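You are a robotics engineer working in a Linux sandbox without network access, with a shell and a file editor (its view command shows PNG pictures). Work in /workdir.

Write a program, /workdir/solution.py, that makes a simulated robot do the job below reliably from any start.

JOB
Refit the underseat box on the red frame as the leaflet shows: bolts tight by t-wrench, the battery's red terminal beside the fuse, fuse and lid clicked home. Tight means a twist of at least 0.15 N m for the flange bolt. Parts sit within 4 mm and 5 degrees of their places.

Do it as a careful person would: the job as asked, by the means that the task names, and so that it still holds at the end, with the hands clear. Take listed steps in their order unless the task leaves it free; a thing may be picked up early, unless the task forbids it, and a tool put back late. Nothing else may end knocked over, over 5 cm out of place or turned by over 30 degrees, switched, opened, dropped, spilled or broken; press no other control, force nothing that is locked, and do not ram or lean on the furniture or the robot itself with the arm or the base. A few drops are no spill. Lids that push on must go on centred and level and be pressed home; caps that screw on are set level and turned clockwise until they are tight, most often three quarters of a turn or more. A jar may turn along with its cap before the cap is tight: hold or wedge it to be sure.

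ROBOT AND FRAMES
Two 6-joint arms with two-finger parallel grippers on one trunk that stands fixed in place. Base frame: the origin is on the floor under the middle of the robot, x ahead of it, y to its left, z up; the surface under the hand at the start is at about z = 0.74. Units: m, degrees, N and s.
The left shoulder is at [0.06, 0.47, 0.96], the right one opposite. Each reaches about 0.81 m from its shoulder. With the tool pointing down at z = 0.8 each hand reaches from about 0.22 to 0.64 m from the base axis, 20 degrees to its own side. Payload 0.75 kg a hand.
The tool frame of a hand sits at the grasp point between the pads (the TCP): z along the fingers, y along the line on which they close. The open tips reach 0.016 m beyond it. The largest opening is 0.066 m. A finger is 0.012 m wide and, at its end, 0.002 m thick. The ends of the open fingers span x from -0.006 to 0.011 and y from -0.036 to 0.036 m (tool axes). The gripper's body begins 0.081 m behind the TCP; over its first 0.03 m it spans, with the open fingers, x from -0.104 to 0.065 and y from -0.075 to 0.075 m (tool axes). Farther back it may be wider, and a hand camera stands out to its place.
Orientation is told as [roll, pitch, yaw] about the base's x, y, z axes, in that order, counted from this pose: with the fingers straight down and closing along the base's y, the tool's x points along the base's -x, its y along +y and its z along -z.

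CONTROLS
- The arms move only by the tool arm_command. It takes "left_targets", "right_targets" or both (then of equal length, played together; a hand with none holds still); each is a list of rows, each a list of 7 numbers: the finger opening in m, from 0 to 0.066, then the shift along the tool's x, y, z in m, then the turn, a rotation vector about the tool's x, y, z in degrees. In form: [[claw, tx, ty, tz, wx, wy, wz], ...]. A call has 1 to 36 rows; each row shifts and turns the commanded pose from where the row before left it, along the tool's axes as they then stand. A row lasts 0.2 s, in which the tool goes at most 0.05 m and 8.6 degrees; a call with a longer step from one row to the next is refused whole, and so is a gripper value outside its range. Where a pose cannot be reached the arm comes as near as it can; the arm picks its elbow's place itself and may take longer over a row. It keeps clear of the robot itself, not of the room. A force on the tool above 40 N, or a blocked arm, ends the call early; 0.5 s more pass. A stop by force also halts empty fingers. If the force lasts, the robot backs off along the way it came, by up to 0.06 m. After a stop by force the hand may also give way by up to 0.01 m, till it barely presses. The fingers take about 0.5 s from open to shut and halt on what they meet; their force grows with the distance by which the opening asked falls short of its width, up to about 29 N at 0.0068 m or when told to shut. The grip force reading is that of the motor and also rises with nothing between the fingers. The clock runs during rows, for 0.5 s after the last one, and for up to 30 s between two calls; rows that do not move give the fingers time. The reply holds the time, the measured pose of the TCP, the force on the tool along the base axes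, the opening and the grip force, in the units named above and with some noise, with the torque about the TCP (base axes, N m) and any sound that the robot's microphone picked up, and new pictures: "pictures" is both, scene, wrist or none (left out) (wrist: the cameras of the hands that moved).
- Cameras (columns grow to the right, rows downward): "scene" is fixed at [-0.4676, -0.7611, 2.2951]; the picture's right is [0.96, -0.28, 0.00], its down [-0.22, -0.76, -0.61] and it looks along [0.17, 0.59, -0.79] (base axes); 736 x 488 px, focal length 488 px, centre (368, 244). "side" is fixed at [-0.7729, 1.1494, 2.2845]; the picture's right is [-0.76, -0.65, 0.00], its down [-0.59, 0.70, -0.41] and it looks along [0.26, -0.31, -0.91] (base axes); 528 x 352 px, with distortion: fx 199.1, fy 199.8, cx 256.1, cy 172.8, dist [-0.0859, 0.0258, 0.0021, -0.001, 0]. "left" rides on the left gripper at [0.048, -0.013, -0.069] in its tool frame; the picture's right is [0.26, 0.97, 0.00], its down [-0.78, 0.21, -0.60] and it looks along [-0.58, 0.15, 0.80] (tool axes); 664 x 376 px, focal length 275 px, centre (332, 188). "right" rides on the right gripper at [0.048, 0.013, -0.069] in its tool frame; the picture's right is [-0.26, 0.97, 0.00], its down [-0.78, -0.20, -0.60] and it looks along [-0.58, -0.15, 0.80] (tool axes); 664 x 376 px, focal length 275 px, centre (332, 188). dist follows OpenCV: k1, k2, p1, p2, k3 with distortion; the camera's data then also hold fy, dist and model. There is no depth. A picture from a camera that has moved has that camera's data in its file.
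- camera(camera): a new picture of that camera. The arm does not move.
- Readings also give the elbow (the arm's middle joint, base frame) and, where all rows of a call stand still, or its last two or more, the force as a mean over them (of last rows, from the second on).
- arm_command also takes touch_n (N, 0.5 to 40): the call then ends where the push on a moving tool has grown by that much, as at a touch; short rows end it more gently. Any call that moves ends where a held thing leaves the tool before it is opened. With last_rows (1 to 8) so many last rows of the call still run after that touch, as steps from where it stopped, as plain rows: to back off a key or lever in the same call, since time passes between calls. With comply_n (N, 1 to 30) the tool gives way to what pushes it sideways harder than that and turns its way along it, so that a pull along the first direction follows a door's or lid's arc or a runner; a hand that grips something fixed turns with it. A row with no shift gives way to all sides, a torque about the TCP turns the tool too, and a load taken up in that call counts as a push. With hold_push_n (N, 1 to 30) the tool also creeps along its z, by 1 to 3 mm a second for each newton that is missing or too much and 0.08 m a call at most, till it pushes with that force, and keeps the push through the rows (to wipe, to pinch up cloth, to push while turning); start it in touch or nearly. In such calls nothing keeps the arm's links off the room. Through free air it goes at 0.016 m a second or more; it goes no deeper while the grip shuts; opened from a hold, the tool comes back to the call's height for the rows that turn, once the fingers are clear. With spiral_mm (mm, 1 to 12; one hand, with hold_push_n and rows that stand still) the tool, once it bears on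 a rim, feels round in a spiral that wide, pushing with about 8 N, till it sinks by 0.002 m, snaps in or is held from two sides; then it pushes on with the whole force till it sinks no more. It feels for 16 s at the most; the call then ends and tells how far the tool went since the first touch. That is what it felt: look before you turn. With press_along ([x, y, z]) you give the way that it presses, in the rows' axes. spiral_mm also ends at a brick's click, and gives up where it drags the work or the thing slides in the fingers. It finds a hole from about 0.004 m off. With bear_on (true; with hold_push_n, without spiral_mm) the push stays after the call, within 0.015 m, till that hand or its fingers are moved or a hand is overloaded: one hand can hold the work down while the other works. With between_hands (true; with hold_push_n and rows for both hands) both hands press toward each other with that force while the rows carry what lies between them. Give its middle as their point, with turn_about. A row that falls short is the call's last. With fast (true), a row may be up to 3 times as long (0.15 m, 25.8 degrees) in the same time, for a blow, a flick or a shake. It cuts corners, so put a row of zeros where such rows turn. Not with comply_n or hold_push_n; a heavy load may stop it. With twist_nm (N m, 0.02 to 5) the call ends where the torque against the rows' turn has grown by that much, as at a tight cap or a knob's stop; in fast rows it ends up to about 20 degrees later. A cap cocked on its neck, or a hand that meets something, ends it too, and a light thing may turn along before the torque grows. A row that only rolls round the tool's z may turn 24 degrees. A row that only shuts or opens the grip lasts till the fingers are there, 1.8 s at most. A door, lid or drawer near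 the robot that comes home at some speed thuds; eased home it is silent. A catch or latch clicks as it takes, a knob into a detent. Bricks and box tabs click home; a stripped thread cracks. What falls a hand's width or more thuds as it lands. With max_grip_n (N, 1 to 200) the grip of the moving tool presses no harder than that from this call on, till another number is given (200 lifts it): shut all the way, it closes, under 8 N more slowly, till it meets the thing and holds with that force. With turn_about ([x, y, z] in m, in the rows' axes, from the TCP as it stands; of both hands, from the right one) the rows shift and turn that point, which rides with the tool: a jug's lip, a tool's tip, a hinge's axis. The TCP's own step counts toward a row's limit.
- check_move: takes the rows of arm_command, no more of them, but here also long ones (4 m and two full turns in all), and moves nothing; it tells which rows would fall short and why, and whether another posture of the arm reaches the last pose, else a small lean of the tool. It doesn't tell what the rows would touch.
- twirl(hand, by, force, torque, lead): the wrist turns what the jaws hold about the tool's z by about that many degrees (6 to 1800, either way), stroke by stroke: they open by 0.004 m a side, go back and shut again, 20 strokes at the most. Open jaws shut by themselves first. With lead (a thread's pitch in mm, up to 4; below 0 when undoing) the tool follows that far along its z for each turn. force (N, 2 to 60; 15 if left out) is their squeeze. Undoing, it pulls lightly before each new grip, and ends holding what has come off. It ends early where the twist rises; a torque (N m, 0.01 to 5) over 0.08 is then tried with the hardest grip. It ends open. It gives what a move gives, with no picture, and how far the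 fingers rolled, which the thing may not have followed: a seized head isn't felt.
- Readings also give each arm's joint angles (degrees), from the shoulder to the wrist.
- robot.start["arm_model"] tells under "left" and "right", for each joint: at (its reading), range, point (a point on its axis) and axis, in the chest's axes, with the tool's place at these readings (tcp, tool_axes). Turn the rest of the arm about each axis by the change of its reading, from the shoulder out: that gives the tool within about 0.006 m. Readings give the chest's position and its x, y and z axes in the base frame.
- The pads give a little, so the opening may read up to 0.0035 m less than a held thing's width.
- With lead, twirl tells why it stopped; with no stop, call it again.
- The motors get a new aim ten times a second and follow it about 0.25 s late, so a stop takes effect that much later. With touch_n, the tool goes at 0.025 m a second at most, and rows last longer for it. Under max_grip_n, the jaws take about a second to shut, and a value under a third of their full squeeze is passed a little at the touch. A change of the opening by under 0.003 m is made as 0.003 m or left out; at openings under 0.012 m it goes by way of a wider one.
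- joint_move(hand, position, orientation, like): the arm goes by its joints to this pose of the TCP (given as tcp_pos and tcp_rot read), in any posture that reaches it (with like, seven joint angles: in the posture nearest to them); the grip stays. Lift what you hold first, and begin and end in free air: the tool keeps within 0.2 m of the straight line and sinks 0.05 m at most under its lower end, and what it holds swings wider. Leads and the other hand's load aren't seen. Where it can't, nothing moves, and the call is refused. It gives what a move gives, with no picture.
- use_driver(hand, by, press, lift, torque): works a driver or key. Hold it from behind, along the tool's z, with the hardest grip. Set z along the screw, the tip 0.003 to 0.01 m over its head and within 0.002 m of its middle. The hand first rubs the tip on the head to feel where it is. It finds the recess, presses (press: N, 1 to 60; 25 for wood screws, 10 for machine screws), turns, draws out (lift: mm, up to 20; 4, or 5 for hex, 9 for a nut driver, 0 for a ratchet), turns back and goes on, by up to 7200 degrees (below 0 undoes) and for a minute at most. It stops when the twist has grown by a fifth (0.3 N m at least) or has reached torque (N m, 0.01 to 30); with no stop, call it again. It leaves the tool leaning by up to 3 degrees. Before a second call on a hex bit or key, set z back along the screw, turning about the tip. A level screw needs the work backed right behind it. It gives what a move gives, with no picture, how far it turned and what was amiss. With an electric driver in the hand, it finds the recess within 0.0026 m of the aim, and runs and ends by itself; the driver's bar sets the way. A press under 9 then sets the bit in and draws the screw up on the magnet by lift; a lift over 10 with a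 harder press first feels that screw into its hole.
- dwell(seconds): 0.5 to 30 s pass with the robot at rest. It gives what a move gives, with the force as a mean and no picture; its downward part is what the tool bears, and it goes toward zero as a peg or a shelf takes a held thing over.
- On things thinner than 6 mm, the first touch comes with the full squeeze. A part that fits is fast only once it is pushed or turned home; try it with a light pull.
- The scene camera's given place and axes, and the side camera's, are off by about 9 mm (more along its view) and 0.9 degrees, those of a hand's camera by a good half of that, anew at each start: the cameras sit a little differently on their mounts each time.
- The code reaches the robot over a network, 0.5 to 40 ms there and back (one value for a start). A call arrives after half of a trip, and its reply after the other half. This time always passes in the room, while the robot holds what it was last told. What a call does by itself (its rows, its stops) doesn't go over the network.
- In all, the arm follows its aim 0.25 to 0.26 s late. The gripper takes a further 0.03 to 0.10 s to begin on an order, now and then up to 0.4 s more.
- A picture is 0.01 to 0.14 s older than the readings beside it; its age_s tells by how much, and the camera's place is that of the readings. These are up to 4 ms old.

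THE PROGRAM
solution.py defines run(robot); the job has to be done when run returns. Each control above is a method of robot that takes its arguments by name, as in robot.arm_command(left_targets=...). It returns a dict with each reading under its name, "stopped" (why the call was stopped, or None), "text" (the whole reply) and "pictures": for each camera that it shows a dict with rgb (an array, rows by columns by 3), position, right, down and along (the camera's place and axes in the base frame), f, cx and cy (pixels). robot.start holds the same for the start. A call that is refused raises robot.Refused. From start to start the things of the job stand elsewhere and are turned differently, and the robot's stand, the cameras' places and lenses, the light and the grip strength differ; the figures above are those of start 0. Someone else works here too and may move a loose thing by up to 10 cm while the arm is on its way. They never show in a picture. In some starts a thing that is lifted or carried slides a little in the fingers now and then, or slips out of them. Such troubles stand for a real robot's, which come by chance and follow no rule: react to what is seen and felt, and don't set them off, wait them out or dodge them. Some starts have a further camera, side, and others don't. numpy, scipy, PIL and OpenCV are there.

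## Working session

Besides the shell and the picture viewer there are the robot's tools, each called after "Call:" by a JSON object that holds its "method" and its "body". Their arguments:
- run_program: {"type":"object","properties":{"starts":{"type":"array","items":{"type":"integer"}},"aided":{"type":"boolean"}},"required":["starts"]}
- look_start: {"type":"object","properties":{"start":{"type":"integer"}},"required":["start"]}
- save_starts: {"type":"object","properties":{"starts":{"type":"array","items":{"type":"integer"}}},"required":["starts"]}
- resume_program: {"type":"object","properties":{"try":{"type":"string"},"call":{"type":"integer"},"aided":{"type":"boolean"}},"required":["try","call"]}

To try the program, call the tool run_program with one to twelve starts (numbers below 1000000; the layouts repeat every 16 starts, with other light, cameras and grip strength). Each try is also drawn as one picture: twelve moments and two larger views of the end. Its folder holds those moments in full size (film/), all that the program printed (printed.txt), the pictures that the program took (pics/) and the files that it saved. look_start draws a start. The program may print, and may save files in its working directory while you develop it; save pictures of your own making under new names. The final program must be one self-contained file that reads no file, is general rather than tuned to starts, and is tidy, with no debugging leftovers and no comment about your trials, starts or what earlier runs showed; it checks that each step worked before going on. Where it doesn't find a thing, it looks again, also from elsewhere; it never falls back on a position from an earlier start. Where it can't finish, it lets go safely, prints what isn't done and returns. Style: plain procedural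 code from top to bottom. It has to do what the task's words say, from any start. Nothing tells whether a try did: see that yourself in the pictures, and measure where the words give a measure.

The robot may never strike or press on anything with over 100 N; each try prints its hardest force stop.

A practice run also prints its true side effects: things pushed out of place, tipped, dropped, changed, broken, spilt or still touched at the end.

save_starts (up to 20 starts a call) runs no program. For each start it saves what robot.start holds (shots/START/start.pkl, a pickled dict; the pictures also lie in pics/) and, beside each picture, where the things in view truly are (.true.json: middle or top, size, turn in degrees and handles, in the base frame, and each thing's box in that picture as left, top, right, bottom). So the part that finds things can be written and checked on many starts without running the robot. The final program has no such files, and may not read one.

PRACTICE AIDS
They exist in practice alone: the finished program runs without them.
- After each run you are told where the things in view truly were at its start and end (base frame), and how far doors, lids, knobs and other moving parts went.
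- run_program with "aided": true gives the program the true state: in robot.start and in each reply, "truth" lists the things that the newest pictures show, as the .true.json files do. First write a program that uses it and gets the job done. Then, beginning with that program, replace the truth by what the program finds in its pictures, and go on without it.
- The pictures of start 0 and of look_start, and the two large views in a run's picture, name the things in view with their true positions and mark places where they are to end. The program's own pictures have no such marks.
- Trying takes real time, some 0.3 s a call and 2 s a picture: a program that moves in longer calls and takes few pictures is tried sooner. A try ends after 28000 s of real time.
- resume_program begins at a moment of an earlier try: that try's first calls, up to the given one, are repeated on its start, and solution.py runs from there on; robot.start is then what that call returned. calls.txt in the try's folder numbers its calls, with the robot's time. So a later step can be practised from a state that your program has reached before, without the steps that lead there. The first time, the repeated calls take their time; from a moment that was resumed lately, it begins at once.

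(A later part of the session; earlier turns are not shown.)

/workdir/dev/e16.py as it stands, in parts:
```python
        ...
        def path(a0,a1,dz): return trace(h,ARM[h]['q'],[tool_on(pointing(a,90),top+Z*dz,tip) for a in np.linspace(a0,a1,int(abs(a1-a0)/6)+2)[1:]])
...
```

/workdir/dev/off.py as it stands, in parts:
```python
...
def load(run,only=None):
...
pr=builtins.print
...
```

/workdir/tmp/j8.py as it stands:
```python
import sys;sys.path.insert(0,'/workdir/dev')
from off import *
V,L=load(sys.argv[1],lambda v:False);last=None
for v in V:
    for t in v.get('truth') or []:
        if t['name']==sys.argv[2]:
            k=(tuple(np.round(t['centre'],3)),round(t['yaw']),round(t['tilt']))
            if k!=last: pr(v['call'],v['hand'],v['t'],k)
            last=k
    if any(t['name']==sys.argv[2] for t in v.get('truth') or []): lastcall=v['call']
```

Call:
{"method": "run_program", "body": {"starts": [26,29,37,30,33,34,35,36], "aided": true}}

```text
start 26: the program ran to its end; ended at 3394 s after 1654 calls; force stops 0; side effects: none; picture: runs/067_start26/film.png
truly, at the start (base frame, m): underseat box middle [0.521, -0.479, 0.795], turned -136.0 degrees; slim battery middle [0.514, 0.165, 0.787], turned -18.0 degrees; flange bolt middle [0.399, 0.213, 0.747], turned 168.0 degrees; flange bolt middle [0.363, 0.265, 0.755], turned -104.0 degrees; flange bolt middle [0.412, 0.188, 0.747], turned 164.0 degrees; flange bolt middle [0.298, 0.242, 0.749], turned 158.0 degrees; fuse block middle [0.405, 0.282, 0.748], turned -127.0 degrees; battery lid middle [0.56, 0.34, 0.749], turned 72.0 degrees; short t-wrench middle [0.345, 0.39, 0.83], turned 0.0 degrees
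truly, at the end (base frame, m): underseat box middle [0.446, -0.1, 0.809], turned -90.0 degrees; slim battery middle [0.446, 0.011, 0.805], turned -90.0 degrees; flange bolt middle [0.36, -0.282, 0.863], turned 132.0 degrees; battery lid middle [0.446, 0.007, 0.864], turned -90.0 degrees; short t-wrench middle [0.345, 0.39, 0.83], turned 94.0 degrees; coolant bottle middle [0.332, -0.807, 1.059], turned 176.0 degrees; lid middle [0.332, -0.807, 1.163], turned 176.0 degrees; lid middle [0.193, -0.811, 1.121], turned 177.0 degrees; spray can middle [0.193, -0.811, 1.037], turned 177.0 degrees; motor oil bottle middle [0.044, -0.805, 1.059], turned -180.0 degrees
Done.
RESULT t 3394.2 cpu 353 calls 1654 pics 453 troubles ['the wrench is not seen', 'the left arm was stopped in row 5 (left hand): the held thing left the']

start 29: the program ran to its end; ended at 3322 s after 1632 calls; force stops 0; side effects: none; picture: runs/067_start29/film.png
truly, at the start (base frame, m): underseat box middle [0.468, -0.344, 0.795], turned -19.0 degrees; slim battery middle [0.606, 0.33, 0.787], turned -71.0 degrees; flange bolt middle [0.403, 0.462, 0.755], turned 101.0 degrees; flange bolt middle [0.423, 0.368, 0.749], turned -1.0 degrees; flange bolt middle [0.493, 0.35, 0.747], turned -136.0 degrees; flange bolt middle [0.397, 0.283, 0.747], turned -118.0 degrees; fuse block middle [0.518, 0.189, 0.758], turned 119.0 degrees; battery lid middle [0.597, 0.517, 0.749], turned 160.0 degrees; short t-wrench middle [0.395, 0.54, 0.83], turned 0.0 degrees
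truly, at the end (base frame, m): underseat box middle [0.495, 0.05, 0.809], turned -90.0 degrees; slim battery middle [0.496, 0.162, 0.805], turned -90.0 degrees; flange bolt middle [0.445, 0.232, 0.863], turned -49.0 degrees; flange bolt middle [0.41, -0.132, 0.863], turned 121.0 degrees; battery lid middle [0.495, 0.158, 0.864], turned -90.0 degrees; lid middle [0.243, -0.661, 1.121], turned 177.0 degrees; spray can middle [0.243, -0.661, 1.037], turned 177.0 degrees; coolant bottle middle [0.383, -0.656, 1.059], turned 176.0 degrees; lid middle [0.383, -0.656, 1.163], turned 176.0 degrees; short t-wrench middle [0.394, 0.539, 0.83], turned 72.0 degrees; motor oil bottle middle [0.094, -0.655, 1.059], turned -180.0 degrees; lid middle [0.094, -0.655, 1.163], turned -180.0 degrees; motor oil bottle middle [-0.044, -0.655, 1.059], turned 177.0 degrees; lid middle [-0.044, -0.655, 1.163], turned 177.0 degrees
Done.
RESULT t 3321.8 cpu 300 calls 1632 pics 424 troubles []

start 37: the program ran to its end; ended at 2575 s after 1193 calls; force stops 10, the hardest at 40 N; side effects: none; picture: runs/067_start37/film.png
truly, at the start (base frame, m): underseat box middle [0.513, -0.381, 0.795], turned -94.0 degrees; slim battery middle [0.719, 0.258, 0.787], turned -123.0 degrees; flange bolt middle [0.482, 0.405, 0.755], turned 114.0 degrees; flange bolt middle [0.531, 0.333, 0.747], turned -146.0 degrees; flange bolt middle [0.401, 0.306, 0.747], turned 124.0 degrees; flange bolt middle [0.452, 0.215, 0.747], turned -144.0 degrees; fuse block middle [0.381, 0.125, 0.748], turned 139.0 degrees; battery lid middle [0.651, 0.385, 0.749], turned -93.0 degrees; short t-wrench middle [0.495, 0.49, 0.83], turned 0.0 degrees
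truly, at the end (base frame, m): underseat box middle [0.595, 0.0, 0.809], turned -90.0 degrees; slim battery middle [0.719, 0.258, 0.787], turned -123.0 degrees; flange bolt middle [0.51, -0.182, 0.863], turned 119.0 degrees; flange bolt middle [0.68, -0.182, 0.863], turned 23.0 degrees; fuse block middle [0.381, 0.125, 0.748], turned 139.0 degrees; battery lid middle [0.651, 0.385, 0.749], turned -93.0 degrees; lid middle [0.343, -0.711, 1.121], turned 177.0 degrees; spray can middle [0.343, -0.711, 1.037], turned 177.0 degrees; motor oil bottle middle [0.194, -0.705, 1.059], turned -180.0 degrees; lid middle [0.194, -0.705, 1.163], turned -180.0 degrees; coolant bottle middle [0.482, -0.707, 1.059], turned 176.0 degrees; lid middle [0.482, -0.707, 1.163], turned 176.0 degrees; motor oil bottle middle [0.056, -0.705, 1.059], turned 177.0 degrees; lid middle [0.056, -0.705, 1.163], turned 177.0 degrees
Not done: tightening bolt 4, the wrench back in its stand, the battery, the fuse, the lid
RESULT t 2574.8 cpu 234 calls 1193 pics 312 troubles ['the right arm was stopped in row 13 (right hand): the force on the too', 'the right arm was stopped in row 6 (right hand): the force on the tool', 'the right arm was stopped in row 5 (right hand): the force on the tool', 'the right arm was stopped in row 4 (right hand): the force on the tool', 'the right arm was stopped in row 4 (right hand): the force on the tool', 'the right arm was stopped in row 3 (right hand): the force on the tool', 'the right arm was stopped in row 3 (right hand): the force on the tool', 'the right arm was stopped in row 3 (right hand): the force on the tool', 'the ri

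start 30: the program ran to its end; ended at 3020 s after 1367 calls; force stops 0; side effects: none; picture: runs/067_start30/film.png
truly, at the start (base frame, m): underseat box middle [0.531, -0.471, 0.795], turned -7.0 degrees; slim battery middle [0.639, 0.103, 0.787], turned 13.0 degrees; flange bolt middle [0.432, 0.277, 0.747], turned 115.0 degrees; flange bolt middle [0.438, 0.132, 0.746], turned 65.0 degrees; flange bolt middle [0.517, 0.165, 0.747], turned 52.0 degrees; flange bolt middle [0.389, 0.081, 0.747], turned 78.0 degrees; fuse block middle [0.318, 0.099, 0.748], turned 106.0 degrees; battery lid middle [0.61, 0.293, 0.749], turned 139.0 degrees; short t-wrench middle [0.395, 0.34, 0.83], turned 0.0 degrees
truly, at the end (base frame, m): underseat box middle [0.495, -0.15, 0.809], turned -90.0 degrees; slim battery middle [0.496, -0.038, 0.805], turned -90.0 degrees; flange bolt middle [0.41, -0.332, 0.863], turned 131.0 degrees; fuse block middle [0.443, -0.079, 0.833], turned 90.0 degrees; battery lid middle [0.495, -0.043, 0.864], turned -90.0 degrees; short t-wrench middle [0.396, 0.341, 0.83], turned 48.0 degrees; lid middle [0.243, -0.861, 1.121], turned 177.0 degrees; spray can middle [0.243, -0.861, 1.037], turned 177.0 degrees; coolant bottle middle [0.382, -0.857, 1.059], turned 176.0 degrees; lid middle [0.382, -0.857, 1.163], turned 176.0 degrees
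Done.
RESULT t 3020.3 cpu 277 calls 1367 pics 364 troubles ['the wrench has swung in the fingers']

start 33: the program ran to its end; ended at 3156 s after 1471 calls; force stops 0; side effects: none; picture: runs/067_start33/film.png
truly, at the start (base frame, m): underseat box middle [0.561, -0.474, 0.795], turned -5.0 degrees; slim battery middle [0.625, 0.154, 0.787], turned 74.0 degrees; flange bolt middle [0.353, 0.322, 0.747], turned 143.0 degrees; flange bolt middle [0.394, 0.195, 0.749], turned -175.0 degrees; flange bolt middle [0.341, 0.216, 0.747], turned 139.0 degrees; flange bolt middle [0.375, 0.156, 0.747], turned 147.0 degrees; fuse block middle [0.472, 0.202, 0.753], turned 7.0 degrees; battery lid middle [0.589, 0.308, 0.749], turned -94.0 degrees; short t-wrench middle [0.445, 0.39, 0.83], turned 0.0 degrees
truly, at the end (base frame, m): underseat box middle [0.545, -0.1, 0.809], turned -90.0 degrees; slim battery middle [0.545, 0.012, 0.805], turned -90.0 degrees; flange bolt middle [0.595, 0.082, 0.863], turned -37.0 degrees; flange bolt middle [0.46, -0.282, 0.863], turned 7.0 degrees; battery lid middle [0.545, 0.007, 0.864], turned -90.0 degrees; short t-wrench middle [0.444, 0.39, 0.83], turned -73.0 degrees; lid middle [0.293, -0.811, 1.121], turned 177.0 degrees; spray can middle [0.293, -0.811, 1.037], turned 177.0 degrees; motor oil bottle middle [0.144, -0.805, 1.059], turned -180.0 degrees; lid middle [0.144, -0.805, 1.163], turned -180.0 degrees; coolant bottle middle [0.433, -0.806, 1.059], turned 176.0 degrees; lid middle [0.433, -0.806, 1.163], turned 176.0 degrees
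Done.
RESULT t 3155.7 cpu 285 calls 1471 pics 385 troubles ['the fuse does not click home']

start 34: the program ran to its end; ended at 3534 s after 1697 calls; force stops 0; side effects: none; picture: runs/067_start34/film.png
truly, at the start (base frame, m): underseat box middle [0.626, -0.512, 0.795], turned 30.0 degrees; slim battery middle [0.647, 0.164, 0.787], turned -49.0 degrees; flange bolt middle [0.389, 0.214, 0.746], turned -146.0 degrees; flange bolt middle [0.359, 0.253, 0.747], turned 128.0 degrees; flange bolt middle [0.475, 0.179, 0.747], turned -126.0 degrees; flange bolt middle [0.387, 0.081, 0.747], turned -46.0 degrees; fuse block middle [0.352, 0.134, 0.748], turned -7.0 degrees; battery lid middle [0.574, 0.292, 0.749], turned -92.0 degrees; short t-wrench middle [0.445, 0.39, 0.83], turned 0.0 degrees
truly, at the end (base frame, m): underseat box middle [0.545, -0.101, 0.809], turned -90.0 degrees; slim battery middle [0.544, 0.012, 0.805], turned -90.0 degrees; flange bolt middle [0.495, 0.082, 0.863], turned -15.0 degrees; flange bolt middle [0.595, 0.082, 0.863], turned -65.0 degrees; flange bolt middle [0.46, -0.282, 0.863], turned 116.0 degrees; fuse block middle [0.493, -0.029, 0.833], turned -90.0 degrees; battery lid middle [0.545, 0.007, 0.864], turned -90.0 degrees; short t-wrench middle [0.444, 0.39, 0.83], turned 103.0 degrees; lid middle [0.293, -0.811, 1.121], turned 177.0 degrees; spray can middle [0.293, -0.811, 1.037], turned 177.0 degrees; motor oil bottle middle [0.144, -0.805, 1.059], turned -180.0 degrees; lid middle [0.144, -0.805, 1.163], turned -180.0 degrees; coolant bottle middle [0.432, -0.807, 1.059], turned 176.0 degrees; lid middle [0.432, -0.807, 1.163], turned 176.0 degrees
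Done.
RESULT t 3533.9 cpu 306 calls 1697 pics 425 troubles ['the fuse does not click home', 'the fuse does not click home']

start 35: the program ran to its end; ended at 3309 s after 1651 calls; force stops 0; side effects: none; picture: runs/067_start35/film.png
truly, at the start (base frame, m): underseat box middle [0.541, -0.334, 0.795], turned 166.0 degrees; slim battery middle [0.627, 0.317, 0.787], turned -84.0 degrees; flange bolt middle [0.321, 0.437, 0.747], turned 127.0 degrees; flange bolt middle [0.454, 0.346, 0.747], turned -49.0 degrees; flange bolt middle [0.339, 0.399, 0.747], turned -32.0 degrees; fuse block middle [0.497, 0.318, 0.748], turned 175.0 degrees; battery lid middle [0.575, 0.446, 0.749], turned -97.0 degrees; short t-wrench middle [0.395, 0.54, 0.83], turned 0.0 degrees
truly, at the end (base frame, m): underseat box middle [0.495, 0.05, 0.809], turned -90.0 degrees; slim battery middle [0.494, 0.163, 0.805], turned -90.0 degrees; flange bolt middle [0.445, 0.232, 0.863], turned -120.0 degrees; flange bolt middle [0.41, -0.132, 0.863], turned -92.0 degrees; battery lid middle [0.495, 0.158, 0.864], turned -90.0 degrees; lid middle [0.243, -0.661, 1.121], turned 177.0 degrees; spray can middle [0.243, -0.661, 1.037], turned 177.0 degrees; coolant bottle middle [0.382, -0.657, 1.059], turned 176.0 degrees; short t-wrench middle [0.394, 0.54, 0.83], turned 62.0 degrees; motor oil bottle middle [0.094, -0.655, 1.059], turned -180.0 degrees; lid middle [0.094, -0.655, 1.163], turned -180.0 degrees; motor oil bottle middle [-0.044, -0.655, 1.059], turned 177.0 degrees
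Done.
RESULT t 3309.1 cpu 289 calls 1651 pics 425 troubles []

start 36: the program ran to its end; ended at 3320 s after 1578 calls; force stops 0; side effects: none; picture: runs/067_start36/film.png
truly, at the start (base frame, m): underseat box middle [0.699, -0.452, 0.795], turned -178.0 degrees; slim battery middle [0.663, 0.227, 0.787], turned -80.0 degrees; flange bolt middle [0.409, 0.264, 0.755], turned 166.0 degrees; flange bolt middle [0.483, 0.251, 0.747], turned -37.0 degrees; flange bolt middle [0.384, 0.184, 0.747], turned 22.0 degrees; fuse block middle [0.352, -0.098, 0.748], turned -123.0 degrees; battery lid middle [0.633, 0.342, 0.749], turned -94.0 degrees; short t-wrench middle [0.445, 0.44, 0.83], turned 0.0 degrees
truly, at the end (base frame, m): underseat box middle [0.545, -0.05, 0.809], turned -90.0 degrees; slim battery middle [0.545, 0.063, 0.805], turned -90.0 degrees; flange bolt middle [0.46, -0.232, 0.863], turned -4.0 degrees; battery lid middle [0.545, 0.057, 0.864], turned -90.0 degrees; short t-wrench middle [0.444, 0.44, 0.83], turned 68.0 degrees; lid middle [0.293, -0.761, 1.121], turned 177.0 degrees; spray can middle [0.293, -0.761, 1.037], turned 177.0 degrees; motor oil bottle middle [0.144, -0.755, 1.059], turned -180.0 degrees; coolant bottle middle [0.432, -0.757, 1.059], turned 176.0 degrees; lid middle [0.432, -0.757, 1.163], turned 176.0 degrees; motor oil bottle middle [0.006, -0.755, 1.059], turned 177.0 degrees
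Done.
RESULT t 3319.6 cpu 368 calls 1578 pics 408 troubles ['there is no free way for the right arm', 'the bolt 3 could not be brought into a good grip', 'the wrench seems to have slid in the fingers']
```

```bash
cd /workdir; awk '/^== step 10/{p=1} p' runs/067_start37/debug.txt | cut -c1-230 | head -90; ls runs/067_start37/*.pkl
```

```text
== step 10 tightening bolt 4 call 1012 t 2206.9 cpu 224 pics 278 14:10:29
   sweep -29.155997788879258 78.84400221112074
   wrench [ 682.6 -180.9  950.3] tilt 1.5 az -108.6 yaw -10.9 0.38 | TRUE off [ 2.9 -0.9 -0.7] yaw 170 tilt 2
   settle True 2 [0.1 0.2 1.1] [ 0.2 -0.2  0.2]
   feel 1 [1.  0.7 5.4] tilt 0.5 az -145.3 yaw -0.2 | TRUE off [ 3.3 -0.3 -1.1] yaw 172 tilt 1
   feel -2 [1.6 1.1 5.4] tilt 0.9 az -144.0 yaw -0.2 | TRUE off [ 3.5 -0.3 -1.1] yaw 172 tilt 1
   watch [-0.6 -0.6  0. ] 0.13 [np.float64(0.269)]
   wrench [ 677.5 -180.6  901.7] tilt 0.4 az 8.1 yaw -38.5 0.53 | TRUE off [-0.  -0.5  0.7] yaw 142 tilt 1
   settle True 2 [-0.2 -0.1  0.2] [-0.2  0.1  0.2]
   enter 0 0 0 [1.8 1.3 8.3] tilt 1.2 az -151.3 yaw -0.0 | TRUE off [ 1.4 -0.3  0.8] yaw 142 tilt 1
   wrench [ 680.  -183.6  879.9] tilt 0.6 az 4.7 yaw -38.8 0.53 | TRUE off [ 0.8 -1.5  0.9] yaw 142 tilt 0
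   settle True 4 [ 0.2 -0.2  0.4] [-0.1 -0.  -0.1]
   enter -0.6 0 0 [-0.2  0.1  0.9] tilt 0.4 az -168.8 yaw 0.2 | TRUE off [ 1.3 -1.   0.5] yaw 142 tilt 1
   wrench [ 680.9 -182.6  868.3] tilt 0.8 az 139.1 yaw -37.6 0.59 | TRUE off [ 0.1 -0.9 -2.7] yaw 142 tilt 0
   wrench [ 680.6 -182.7  868.7] tilt 0.3 az 134.4 yaw 37.4 0.57 | TRUE off [ 0.3 -0.4 -2.3] yaw 38 tilt 0
   stroke 0 105 108 0.0082
   wrench [ 679.9 -182.8  870.3] tilt 0.9 az -24.5 yaw 114.7 0.55 | TRUE off [ 1.1 -1.3  0.3] yaw -65 tilt 0
   stroke 1 103 108 0.0063
   wrench [ 680.2 -182.6  868.2] tilt 0.1 az -2.7 yaw -166.7 0.58 | TRUE off [ 0.4 -0.6 -1.8] yaw -166 tilt 0
   stroke 2 101 108 0.0063
   wrench [ 680.2 -182.7  868.8] tilt 0.5 az -10.9 yaw -90.4 0.53 | TRUE off [ 0.9 -0.9 -1.2] yaw 90 tilt 0
   stroke 3 104 108 0.0063
   wrench [ 680.6 -182.1  869.4] tilt 0.4 az -77.6 yaw -17.9 0.57 | TRUE off [ 0.7 -0.6 -0.6] yaw -18 tilt 0
   stroke 4 107 108 0.0065
   wrench [ 680.4 -182.7  867.3] tilt 0.3 az 127.3 yaw 55.9 0.56 | TRUE off [ 0.2 -0.4 -1.7] yaw -124 tilt 0
   stroke 5 106 108 0.0066
   wrench [ 680.6 -182.3  868.6] tilt 0.3 az -55.9 yaw 128.4 0.52 | TRUE off [ 0.8 -0.7 -0.4] yaw 129 tilt 0
   stroke 6 107 108 0.0063
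   wrench [ 680.2 -182.   867.2] tilt 0.2 az -64.3 yaw -158.6 0.57 | TRUE off [ 0.4 -0.3 -1.8] yaw 22 tilt 0
   stroke 7 107 108 0.0065
   wrench [ 680.3 -182.9  867.3] tilt 0.4 az -12.4 yaw -89.0 0.55 | TRUE off [ 0.8 -1.  -0.7] yaw -88 tilt 0
   stroke 8 110 108 0.0063
   wrench [ 680.4 -182.2  868.4] tilt 0.6 az -49.5 yaw -12.2 0.55 | TRUE off [ 1.  -0.9  0.4] yaw 168 tilt 0
   stroke 9 103 108 0.0065
   wrench [ 680.2 -182.1  866.9] tilt 0.3 az -50.2 yaw 58.5 0.56 | TRUE off [ 0.5 -0.5 -1.1] yaw 59 tilt 0
   stroke 10 109 108 0.0065
   wrench [ 680.7 -182.5  869.5] tilt 0.2 az -53.5 yaw 141.2 0.57 | TRUE off [ 0.9 -0.7  2.5] yaw -39 tilt 0
   stroke 11 97 108 0.0063
   wrench [ 680.1 -182.3  867.1] tilt 0.6 az -43.7 yaw -146.8 0.56 | TRUE off [ 0.8 -0.9  0.1] yaw -146 tilt 0
   stroke 12 108 108 0.0065
   wrench [ 680.4 -182.5  866.6] tilt 0.5 az -33.0 yaw -74.0 0.55 | TRUE off [ 0.9 -0.9 -0.5] yaw 106 tilt 0
   stroke 13 107 108 0.0065
   wrench [ 680.6 -182.2  867.9] tilt 0.9 az -51.1 yaw -0.5 0.58 | TRUE off [ 1.4 -1.1  0.8] yaw -1 tilt 0
   stroke 14 107 108 0.0065
   wrench [ 680.  -182.3  866.7] tilt 0.7 az -17.2 yaw 72.2 0.57 | TRUE off [ 1.  -0.6  0.7] yaw -108 tilt 0
   stroke 15 107 108 0.0066
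   wrench [ 680.3 -182.4  871.6] tilt 0.2 az 137.4 yaw 141.8 0.54 | TRUE off [ 0.1 -0.2  5.6] yaw 141 tilt 0
   stroke 16 110 108 0.0065
   wrench [ 680.2 -182.2  866.4] tilt 0.7 az -53.3 yaw -142.4 0.57 | TRUE off [ 0.8 -1.   0.4] yaw 38 tilt 0
   stroke 17 104 108 0.0082
   wrench [ 680.6 -182.3  869.8] tilt 0.2 az 165.3 yaw 143.8 0.56 | TRUE off [ 0.3 -0.2  3.8] yaw -37 tilt 0
   stroke 18 74 108 0.0061
   wrench [ 680.5 -182.7  865.5] tilt 0.2 az -16.3 yaw 143.3 0.57 | TRUE off [ 0.8 -0.8 -0.5] yaw -37 tilt 0
   settle True 2 [-0.7  0.4  0.1] [ 0.1 -0.1 -0.1]
   [1157 arm_command] stopped in row 13 (right hand): the force on the tool passed its limit at 40 N (the readings are from after the stop); the commanded pose is now the measured one
 ['traced', 'tighten', 'lift_wrench', 'line', 'follow', 'send']
Trouble: the right arm was stopped in row 13 (right hand): the force on the tool passed its limit at 40 N (the readings are from after the stop); the commanded pose is now the measured one
   sweep -29.155997788879258 78.84400221112074
   [1160 arm_command] stopped in row 6 (right hand): the force on the tool passed its limit at 40 N (the readings are from after the stop); the commanded pose is now the measured one
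 ['traced', 'tighten', 'engage', 'hover', 'go_above', 'travel', 'follow', 'send']
Trouble: the right arm was stopped in row 6 (right hand): the force on the tool passed its limit at 40 N (the readings are from after the stop); the commanded pose is now the measured one
   sweep -29.155997788879258 78.84400221112074
   [1163 arm_command] stopped in row 5 (right hand): the force on the tool passed its limit at 40 N (the readings are from after the stop); the commanded pose is now the measured one
 ['traced', 'tighten', 'engage', 'hover', 'go_above', 'travel', 'follow', 'send']
Trouble: the right arm was stopped in row 5 (right hand): the force on the tool passed its limit at 40 N (the readings are from after the stop); the commanded pose is now the measured one
   sweep -29.155997788879258 78.84400221112074
   [1166 arm_command] stopped in row 4 (right hand): the force on the tool passed its limit at 40 N (the readings are from after the stop); the commanded pose is now the measured one
 ['traced', 'tighten', 'engage', 'hover', 'go_above', 'travel', 'follow', 'send']
Trouble: the right arm was stopped in row 4 (right hand): the force on the tool passed its limit at 40 N (the readings are from after the stop); the commanded pose is now the measured one
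   sweep -29.155997788879258 78.84400221112074
   [1169 arm_command] stopped in row 4 (right hand): the force on the tool passed its limit at 40 N (the readings are from after the stop); the commanded pose is now the measured one
 ['traced', 'tighten', 'engage', 'hover', 'go_above', 'travel', 'follow', 'send']
Trouble: the right arm was stopped in row 4 (right hand): the force on the tool passed its limit at 40 N (the readings are from after the stop); the commanded pose is now the measured one
== step 11 the wrench back in its stand call 1172 t 2547.8 cpu 234 pics 312 14:12:56
   [1173 arm_command] stopped in row 3 (right hand): the force on the tool passed its limit at 40 N (the readings are from after the stop); the commanded pose is now the measured one
 ['traced', 'return_wrench', 'get_wrench', 'pass_wrench', 'travel', 'follow', 'send']
Trouble: the right arm was stopped in row 3 (right hand): the force on the tool passed its limit at 40 N (the readings are from after the stop); the commanded pose is now the measured one
   [1176 arm_command] stopped in row 3 (right hand): the force on the tool passed its limit at 40 N (the readings are from after the stop); the commanded pose is now the measured one
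 ['traced', 'return_wrench', 'get_wrench', 'pass_wrench', 'travel', 'follow', 'send']
Trouble: the right arm was stopped in row 3 (right hand): the force on the tool passed its limit at 40 N (the readings are from after the stop); the commanded pose is now the measured one
   [1179 arm_command] stopped in row 3 (right hand): the force on the tool passed its limit at 40 N (the readings are from after the stop); the commanded pose is now the measured one
 ['traced', 'return_wrench', 'get_wrench', 'pass_wrench', 'travel', 'follow', 'send']
Trouble: the right arm was stopped in row 3 (right hand): the force on the tool passed its limit at 40 N (the readings are from after the stop); the commanded pose is now the measured one
   [1182 arm_command] stopped in row 3 (right hand): the force on the tool passed its limit at 40 N (the readings are from after the stop); the commanded pose is now the measured one
 ['traced', 'return_wrench', 'get_wrench', 'pass_wrench', 'travel', 'follow', 'send']
Trouble: the right arm was stopped in row 3 (right hand): the force on the tool passed its limit at 40 N (the readings are from after the stop); the commanded pose is now the measured one
   [1185 arm_command] stopped in row 3 (right hand): the force on the tool passed its limit at 40 N (the readings are from after the stop); the commanded pose is now the measured one
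 ['traced', 'return_wrench', 'get_wrench', 'pass_wrench', 'travel', 'follow', 'send']
Trouble: the right arm was stopped in row 3 (right hand): the force on the tool passed its limit at 40 N (the readings are from after the stop); the commanded pose is now the measured one
== step -1 end call 1187 t 2561.6 cpu 234 pics 312 14:13:04
runs/067_start37/ck_00.pkl
runs/067_start37/ck_01.pkl
runs/067_start37/ck_02.pkl
runs/067_start37/ck_03.pkl
runs/067_start37/ck_04.pkl
runs/067_start37/ck_05.pkl
runs/067_start37/ck_06.pkl
runs/067_start37/ck_07.pkl
runs/067_start37/ck_08.pkl
runs/067_start37/ck_09.pkl
runs/067_start37/ck_10.pkl
runs/067_start37/ck_11.pkl
runs/067_start37/fail_1158.pkl
runs/067_start37/fail_1161.pkl
runs/067_start37/fail_1164.pkl
runs/067_start37/fail_1167.pkl
runs/067_start37/fail_1170.pkl
runs/067_start37/fail_1174.pkl
runs/067_start37/fail_1177.pkl
runs/067_start37/fail_1180.pkl
runs/067_start37/fail_1183.pkl
runs/067_start37/fail_1186.pkl
runs/067_start37/log.pkl
```

```bash
cd /workdir; cat src/p3.py
```

```text
# ------------------------------------------------------------ keeping clear

def block(T, xs, ys, zs):
    """The six faces of a block that spans these ranges (mm) in the frame T."""
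    normals = np.r_[T[:3, :3].T, -T[:3, :3].T]
    reach = np.array([xs[1], ys[1], zs[1], -xs[0], -ys[0], -zs[0]]) * MM
    return np.c_[normals, reach + normals @ T[:3, 3]]


def lattice(xs, ys, zs, spacing=20):
    """Points that fill a block with these ranges (mm)."""
    rows = [np.linspace(a, b, int(np.ceil((b - a) / spacing)) + 1) for a, b in (xs, ys, zs)]
    return np.array(list(product(*rows))) * MM


def finger_outline(depths):
    """Points round one finger at these depths behind its tip (mm); y counts from its pad."""
    points = []
    for d in depths:
        back = np.interp(d, [0, 16, 66, 76, 97], [-2, -7, -29, -29, -22])
        front = np.interp(d, [0, 16, 46, 64, 97], [7.5, 11, 18, 28, 22])
        thick = np.interp(d, [0, 16, 56, 97], [2, 8.5, 25, 26])
        points += product((back, (back + front) / 2, front), (0, thick), [16 - d])
    return np.array(points) * MM


FINGER = finger_outline([0, 4, 8, 13, 19, 26, 35, 45, 56, 66, 80, 95])
GRIPPER = np.r_[lattice((-32, 25), (-75, 75), (-100, -81)), lattice((-104, -80), (-25, 25), (-130, -98)),
                lattice((-70, -50), (-25, 25), (-135, -108)), lattice((43, 65), (-25, 25), (-88, -68))]


def links(h, q):
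    """Balls that cover the arm from the shoulder to the back of the gripper."""
    _, points, T = chain(h, actual(h, q))
    stations = points[1], points[2], points[3], at(T, -0.115 * Z)
    return at(ARM[h]['base'], np.concatenate([np.linspace(a, b, n + 1)[1:]
                                              for a, b, n in zip(stations, stations[1:], (6, 10, 3))]))


def hand_points(gap):
    finger = FINGER + Y * gap / 2
    return np.r_[finger, finger * [1, -1, 1], GRIPPER]


def distances(points, skip=()):
    """How far each point is from the nearest thing."""
    result = np.full(len(points), 1.0) if 'table' in skip else points[:, 2] - NOW['table']
    faces = [b for name, blocks in WORLD.items() if name not in skip for b in blocks]
    if faces:
        faces = np.transpose(faces, (1, 0, 2))
        heights = faces[..., :3] @ points.T - faces[..., 3:]
        result = np.minimum(result, heights.max(0).min(0))
    return result


def clearance(h, q, gap=None, skip=(), tips=0.0):
    """The room that arm, hand and load have at q; the fingertips may come closer by `tips`."""
    T, balls = tool_at(h, q), links(h, q)
    local = np.r_[hand_points(ARM[h]['gap'] if gap is None else gap),
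                  ARM[h]['held'][:0 if 'load' in skip else None]]
    points = np.r_[at(T, local), balls]
    allowance = np.r_[tips * np.clip((local[:, 2] + 0.05) / 0.04, 0, 1), np.full(len(balls), -0.037)]
    own = np.r_[points[:len(local)], balls[15:16] * [1, 1, 0]] - SHOULDER[h]
    own[:, 2] = np.maximum(own[:, 2], 0)
    berth = 0.07 if 'shoulder' in skip else 0.11
    room = min(np.min(distances(points, skip) + allowance), np.linalg.norm(own, axis=1).min() - berth)
    if 'other arm' not in skip:
        g = OTHER[h]
        others = np.r_[links(g, ARM[g]['q'])[6:], at(goal(g), np.r_[hand_points(ARM[g]['gap']), ARM[g]['held']][::5])]
        if np.linalg.norm(others - T[:3, 3], axis=1).min() < 0.4:
            gaps = np.linalg.norm(points[::3, None] - others, axis=2) + np.minimum(allowance[::3, None], 0)
            room = min(room, gaps[:, :13].min() - 0.045, gaps[:, 13:].min() - 0.02)
    return room


def least_room(h, qs, gap=None, skip=(), tips=0.0):
    return -1 if qs is None else min(clearance(h, q, gap, skip, tips) for q in qs)


def parked(h):
    return np.array([-5 * SIDE[h], -35, 115, 0, 85, 0.0])


def posture(h, T, margin=3):
    """The usual posture for a pose of the tool, or None."""
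    return solve(h, T, parked(h) * [1, 1, 1, 1, -T[2, 2], 1], margin)


def way_out(h, q, gap, margin, arriving=False):
    """Small steps, upward by preference, that lead from q to where the arm has room, or back from there.
    From inside something they only lead up or back."""
    T, best = tool_at(h, q), (clearance(h, q, gap), [q])
    ways = unit([Z, -T[:3, 2], Z - T[:3, 2] + 1e-6, *[side + rise * Z for side in (X, -X, Y, -Y) for rise in (0, 1)]])
    fringe, seen = [(0, 0, *best)], {(0, 0, 0)}
    while fringe and best[0] < margin and len(seen) < 300:
        _, _, room, qs = heappop(fringe)
        best, inside = max(best, (room, qs), key=lambda way: way[0]), room < -0.003
        for way in ways[:3 if inside else None] if room < margin and len(qs) < 12 else ():
            U = shift(0.01 * way) @ tool_at(h, qs[-1])
            cell = tuple(np.round((U - T)[:3, 3] / 0.004))
            step = None if cell in seen else solve(h, U, qs[-1], 1)
            seen.add(cell)
            if step is not None and (not arriving or step[1] < qs[-1][1] or may_rise(h, step)):
                left = clearance(h, step, gap)
                if inside or left > min(room, 0.008) - 0.0005:
                    heappush(fringe, (0.002 * len(qs) - left - 0.3 * (U - T)[2, 3], len(seen), left, qs + [step]))
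    return best[1]


def waypoints(h, q0, q1):
    """Postures by way of which the arm may get from q0 to q1, starting with these two."""
    nodes = [q0, q1, parked(h)]
    for q in (q0, q1):
        T = tool_at(h, q)
        for rise, back in product((0, 0.04, 0.1, 0.18), (0, 0.05, 0.12)):
            nodes.append(solve(h, up(rise) @ T @ up(-back), q) if rise or back else None)
        nodes += [np.r_[q[0], parked(h)[1:3], q[3:]], np.r_[q[0], parked(h)[1:5], q[5]]]
        nodes += [q + by * np.array([0, -1, bend, 0, 0.8 - bend, 0]) for by, bend in ((10, 0), (20, 0), (20, 1), (35, 1))]
        for turn, *by in RANDOM.normal((0, 0, 0, 0.12), (80, 0.07, 0.07, 0.06), (40 * (ARM[h]['mass'] > HEAVY), 4)):
            nodes.append(solve(h, shift(by) @ about(at(T, ARM[h]['centre']), rz(turn)) @ T, q))
    nodes += list((q0 + q1) / 2 + RANDOM.normal(0, 1, (30, 6)) * [15, 15, 15, 25, 25, 25] - [0, 15, 0, 0, 0, 0])
    return np.array([q for q in nodes if q is not None and np.all((q > LOWEST) & (q < HIGHEST))])


def route(h, q1, gap=None, margin=0.015, lean=25):
    """A way for the joints to q1 that keeps clear of everything and a load about upright, or None."""
    def slope(q):
        return slant((tool_at(h, q) @ ARM[h]['inside'])[:3, 2]) if ARM[h]['mass'] > 0.1 else 0

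    def room(q):
        return -1 if slope(q) > lean else clearance(h, q, gap)

    def free(qs, need):
        return all(room(b) > need and (b[1] > a[1] - 0.1 or may_rise(h, a)) for a, b in zip(qs, qs[1:]))

    def leg(a, b, need):
        qs = straight(h, a, tool_at(h, b)) if ARM[h]['mass'] > HEAVY else None
        if qs and np.abs(qs[-1] - b).max() < 1 and min(abs(q[4]) for q in qs) > 12 and free([a] + qs, need):
            return qs
        return arc(h, a, b) if free([a] + arc(h, a, b, 0.02, 7), need) else None

    gap, lean = max(ARM[h]['gap'], gap or 0), lean + max(slope(ARM[h]['q']), slope(q1))
    first, last = way_out(h, ARM[h]['q'], gap, margin), way_out(h, q1, gap, margin, True)
    nodes = waypoints(h, first[-1], last[-1])
    cost = np.linalg.norm((nodes[:, None] - nodes) * [1, 1, 1, 0.4, 0.4, 0.2], axis=2) + 10
    rooms, legs = {}, {}
    while True:
        length, before = dijkstra(sparse.csr_matrix(cost), indices=1, return_predecessors=True)
        if np.isinf(length[0]):
            return None
        i, way = 0, first[1:]
        while i != 1:
            j = before[i]
            for k in {i, j} - set(rooms):
                rooms[k] = room(nodes[k])
            if j > 1 and rooms[j] < margin:
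                cost[j], cost[:, j] = 0, 0
                break
            if (i, j) not in legs:
                legs[i, j] = leg(nodes[i], nodes[j], min(margin, rooms[i] - MM, rooms[j] - MM))
            if legs[i, j] is None:
                cost[j, i] = 0
                break
            way += legs[i, j] + [nodes[j]] * int(j != 1)
            i = j
        else:
            return way + last[::-1]


def travel(h, q, gap=None):
    if q is None:
        raise Failed('a place is out of reach of the %s arm' % h)
    heavy = ARM[h]['mass'] > HEAVY
    for margin, lean in zip((0.05, 0.035, 0.035, 0.02) if heavy else (0.015, 0.015, 0.01, 0.006), (8, 8, 15, 25)):
        way = route(h, q, gap, margin, lean if heavy else 25)
        if way is not None and follow(h, way, gap):
            return learn(h)
    raise Failed('there is no free way for the %s arm' % h)


def park(h):
    if np.abs(ARM[h]['q'] - parked(h)).max() > 2:
        travel(h, parked(h))
```

```bash
cd /workdir; export OMP_NUM_THREADS=1; cat > tmp/n6.py <<'E'
import sys;sys.path.insert(0,'/workdir/dev')
from off import *
run,h=sys.argv[1:3];a,b=map(int,sys.argv[3:5])
V,L=load(run,lambda v:False)
for i in range(a-1,min(b,len(L))):
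    n,kw,r=L[i]
    if h+'_tcp_pos' in r:
        rows=kw.get(h+'_targets',[])
        pr(i+1,n,len(rows),r['t'],np.round(np.array(r[h+'_tcp_pos'])*1000),r[h+'_tcp_rot'],'F',r[h+'_wrist_force'],'M',r[h+'_ft_torque'],r[h+'_finger_gap'],np.round(r[h+'_joint angles']))
E
python tmp/n6.py 067_start37 right 1148 1190; python tmp/j8.py 067_start37 'short t-wrench' | tail -3
```

```text
1149 arm_command 2 2520.5 [ 674. -196.  976.] [-0.2, -86.6, -31.1] F [8.9, 7.5, -1.4] M [0.05, 0.05, -0.24] 0.0656 [ 40.  60.   0.  43.  89. -71. -77.]
1151 arm_command 13 2523.6 [ 680. -203.  983.] [99.5, -88.8, -81.6] F [5.5, 2.3, -2.0] M [0.01, 0.25, 0.0] 0.0656 [ 26.  38.   0.  87.  13. -37.  -9.]
1153 arm_command 7 2526.0 [ 674. -200.  980.] [31.1, -87.9, -39.1] F [-3.0, -1.9, 0.0] M [-0.01, -0.06, 0.13] 0.0257 [ 36.  44.   0.  76.  64. -50. -51.]
1154 arm_command 3 2527.1 [ 676. -200.  975.] [30.1, -88.0, -38.0] F [1.4, -0.5, -1.0] M [-0.05, -0.01, 0.07] 0.0257 [ 36.  45.   0.  75.  64. -50. -50.]
1155 arm_command 3 2528.2 [ 676. -201.  976.] [34.2, -88.3, -42.4] F [-2.3, -0.4, 0.9] M [0.08, -0.02, -0.13] 0.0257 [ 35.  45.   0.  75.  64. -50. -50.]
1156 arm_command 2 2529.4 [ 676. -202.  976.] [29.5, -88.4, -37.8] F [-0.9, -1.0, 0.9] M [0.05, 0.06, -0.03] 0.0083 [ 35.  45.   0.  75.  64. -50. -50.]
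1157 arm_command 18 2532.4 [ 678. -197.  977.] [-16.1, -84.5, 8.2] F [3.0, 2.5, 1.2] M [0.11, 0.22, 0.12] 0.0082 [ 36.  44.   0.  74.  70. -47. -58.]
1158 joint_move 0 2533.2 [ 678. -198.  977.] [-15.5, -84.5, 7.6] F [0.2, 1.0, -3.9] M [-0.05, -0.21, -0.14] 0.0082 [ 36.  44.   0.  74.  70. -47. -58.]
1159 arm_command 0 2534.1 [ 678. -198.  977.] [-15.0, -84.5, 7.1] F [1.0, 1.1, -4.0] M [-0.09, -0.21, -0.12] 0.0082 [ 36.  44.   0.  74.  70. -47. -58.]
1160 arm_command 17 2535.9 [ 669. -193.  977.] [-23.4, -81.6, 15.7] F [-11.6, -6.5, 1.2] M [0.08, 0.07, -0.26] 0.0063 [ 36.  42.   0.  75.  74. -46. -63.]
1161 joint_move 0 2536.7 [ 669. -193.  977.] [-23.5, -81.6, 15.8] F [3.0, 1.5, -4.2] M [-0.08, -0.2, -0.02] 0.0063 [ 36.  42.   0.  75.  74. -46. -63.]
1162 arm_command 0 2537.6 [ 669. -193.  977.] [-23.0, -81.6, 15.3] F [1.8, 2.2, -3.9] M [-0.04, -0.15, -0.04] 0.0063 [ 36.  42.   0.  75.  74. -46. -63.]
1163 arm_command 17 2539.2 [ 667. -195.  977.] [-19.5, -80.2, 11.6] F [3.5, 2.1, 0.1] M [0.18, 0.06, 0.24] 0.0065 [ 36.  42.   0.  75.  76. -46. -65.]
1164 joint_move 0 2539.9 [ 667. -195.  977.] [-19.2, -80.2, 11.2] F [-0.3, -0.7, -3.1] M [-0.04, -0.38, 0.01] 0.0065 [ 36.  42.   0.  75.  76. -46. -65.]
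1165 arm_command 0 2540.8 [ 667. -195.  977.] [-18.5, -80.1, 10.5] F [0.6, -1.0, -4.1] M [-0.07, -0.39, -0.02] 0.0065 [ 36.  42.   0.  75.  76. -46. -65.]
1166 arm_command 17 2542.2 [ 664. -202.  977.] [-6.6, -79.8, -2.2] F [2.1, 0.7, -0.1] M [0.28, -0.31, -0.12] 0.0071 [ 36.  40.   0.  77.  77. -46. -63.]
1167 joint_move 0 2542.9 [ 664. -203.  977.] [-3.1, -79.9, -5.9] F [1.2, -1.2, -2.3] M [0.05, -0.57, -0.08] 0.007 [ 36.  40.   0.  77.  77. -46. -62.]
1168 arm_command 0 2543.8 [ 664. -203.  977.] [-2.5, -79.8, -6.5] F [0.6, -0.6, -2.8] M [-0.01, -0.59, -0.13] 0.007 [ 36.  40.   0.  77.  77. -46. -62.]
1169 arm_command 17 2545.1 [ 661. -209.  977.] [4.2, -79.3, -13.7] F [6.7, 2.5, -0.8] M [0.06, -0.69, -0.37] 0.0077 [ 36.  40.   0.  78.  77. -46. -61.]
1170 joint_move 0 2545.8 [ 662. -209.  977.] [6.5, -79.3, -16.0] F [3.8, 0.5, -4.3] M [-0.06, -0.77, -0.23] 0.0075 [ 36.  40.   0.  78.  77. -46. -60.]
1171 arm_command 0 2546.8 [ 662. -209.  977.] [7.8, -79.3, -17.3] F [2.2, 0.2, -3.6] M [-0.05, -0.77, -0.17] 0.0075 [ 36.  40.   0.  78.  77. -46. -60.]
1172 dwell 0 2547.8 [ 662. -209.  977.] [8.5, -79.3, -18.1] F [1.7, 0.4, -3.0] M [-0.03, -0.68, -0.08] 0.0075 [ 36.  40.   0.  78.  77. -46. -60.]
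1173 arm_command 23 2548.9 [ 661. -210.  977.] [7.7, -79.2, -16.9] F [3.0, -0.4, -0.4] M [-0.06, -0.91, -0.35] 0.0078 [ 36.  39.   0.  79.  77. -45. -60.]
1174 joint_move 0 2549.6 [ 661. -210.  977.] [7.9, -79.1, -17.2] F [2.6, -0.3, -4.1] M [-0.07, -0.87, -0.24] 0.0078 [ 36.  39.   0.  79.  77. -45. -60.]
1175 arm_command 0 2550.5 [ 661. -210.  977.] [8.3, -79.1, -17.5] F [3.0, -0.3, -3.2] M [-0.03, -0.76, -0.13] 0.0078 [ 36.  39.   0.  79.  77. -45. -60.]
1176 arm_command 23 2551.7 [ 660. -211.  977.] [7.3, -79.2, -16.1] F [3.9, 0.4, -0.4] M [-0.09, -0.97, -0.36] 0.0082 [ 35.  39.   0.  80.  76. -45. -59.]
1177 joint_move 0 2552.4 [ 661. -211.  977.] [9.7, -79.0, -18.5] F [0.6, -1.2, -3.5] M [-0.07, -0.84, -0.26] 0.008 [ 35.  39.   0.  80.  76. -45. -58.]
1178 arm_command 0 2553.3 [ 661. -212.  977.] [11.3, -79.0, -20.1] F [3.0, 0.1, -2.7] M [-0.03, -0.78, -0.09] 0.0078 [ 35.  39.   0.  80.  76. -45. -58.]
1179 arm_command 23 2554.4 [ 659. -213.  977.] [8.3, -79.1, -16.7] F [5.3, -0.4, -0.8] M [-0.12, -0.99, -0.43] 0.0083 [ 35.  38.   0.  81.  75. -44. -58.]
1180 joint_move 0 2555.2 [ 659. -213.  977.] [10.3, -79.0, -18.7] F [5.8, 1.8, -3.4] M [0.0, -0.8, -0.34] 0.0083 [ 35.  38.   0.  80.  75. -44. -58.]
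1181 arm_command 0 2556.1 [ 660. -213.  977.] [11.9, -78.9, -20.4] F [4.5, 0.0, -2.6] M [-0.07, -0.78, -0.22] 0.0082 [ 35.  38.   0.  80.  75. -44. -57.]
1182 arm_command 23 2557.2 [ 658. -214.  977.] [9.0, -79.1, -17.0] F [3.0, -0.5, 0.9] M [-0.12, -1.07, -0.31] 0.0087 [ 35.  38.   0.  82.  74. -44. -57.]
1183 joint_move 0 2557.9 [ 658. -215.  977.] [9.9, -79.0, -18.0] F [4.8, 1.4, -3.8] M [-0.03, -0.89, -0.33] 0.0087 [ 35.  38.   0.  81.  74. -44. -57.]
1184 arm_command 0 2558.8 [ 658. -215.  977.] [11.1, -79.0, -19.2] F [2.7, -0.3, -2.9] M [-0.03, -0.8, -0.14] 0.0087 [ 35.  38.   0.  81.  74. -44. -57.]
1185 arm_command 23 2560.0 [ 657. -217.  976.] [12.3, -79.0, -20.3] F [4.5, 0.8, -0.2] M [-0.01, -0.97, -0.33] 0.009 [ 35.  37.   0.  82.  74. -44. -56.]
1186 joint_move 0 2560.7 [ 657. -217.  976.] [13.6, -78.9, -21.6] F [4.1, -0.3, -3.4] M [-0.09, -0.92, -0.22] 0.0088 [ 35.  37.   0.  82.  74. -44. -56.]
1187 arm_command 0 2561.6 [ 657. -218.  977.] [15.1, -78.8, -23.2] F [3.4, 0.2, -3.6] M [0.04, -0.76, -0.1] 0.0088 [ 35.  37.   0.  82.  74. -44. -55.]
1188 arm_command 3 2562.7 [ 658. -218.  977.] [22.8, -78.6, -31.2] F [2.6, 0.5, -3.6] M [0.17, -0.6, -0.27] 0.0083 [ 35.  37.   0.  82.  74. -44. -54.]
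1189 arm_command 3 2563.8 [ 658. -219.  977.] [22.6, -78.5, -31.0] F [6.0, 5.3, -1.3] M [-0.02, -0.02, -0.04] 0.0202 [ 34.  37.   0.  82.  73. -44. -54.]
1190 arm_command 6 2565.6 [ 659. -219. 1001.] [21.1, -78.1, -29.6] F [2.5, 2.3, -3.9] M [0.03, -0.01, 0.12] 0.0204 [ 34.  35.   0.  81.  78. -43. -59.]
1138 right 2493.8 ((np.float64(0.68), np.float64(-0.182), np.float64(0.948)), 141, 0)
1143 right 2506.6 ((np.float64(0.68), np.float64(-0.182), np.float64(0.948)), 38, 0)
1148 right 2519.3 ((np.float64(0.68), np.float64(-0.182), np.float64(0.948)), -37, 0)
```

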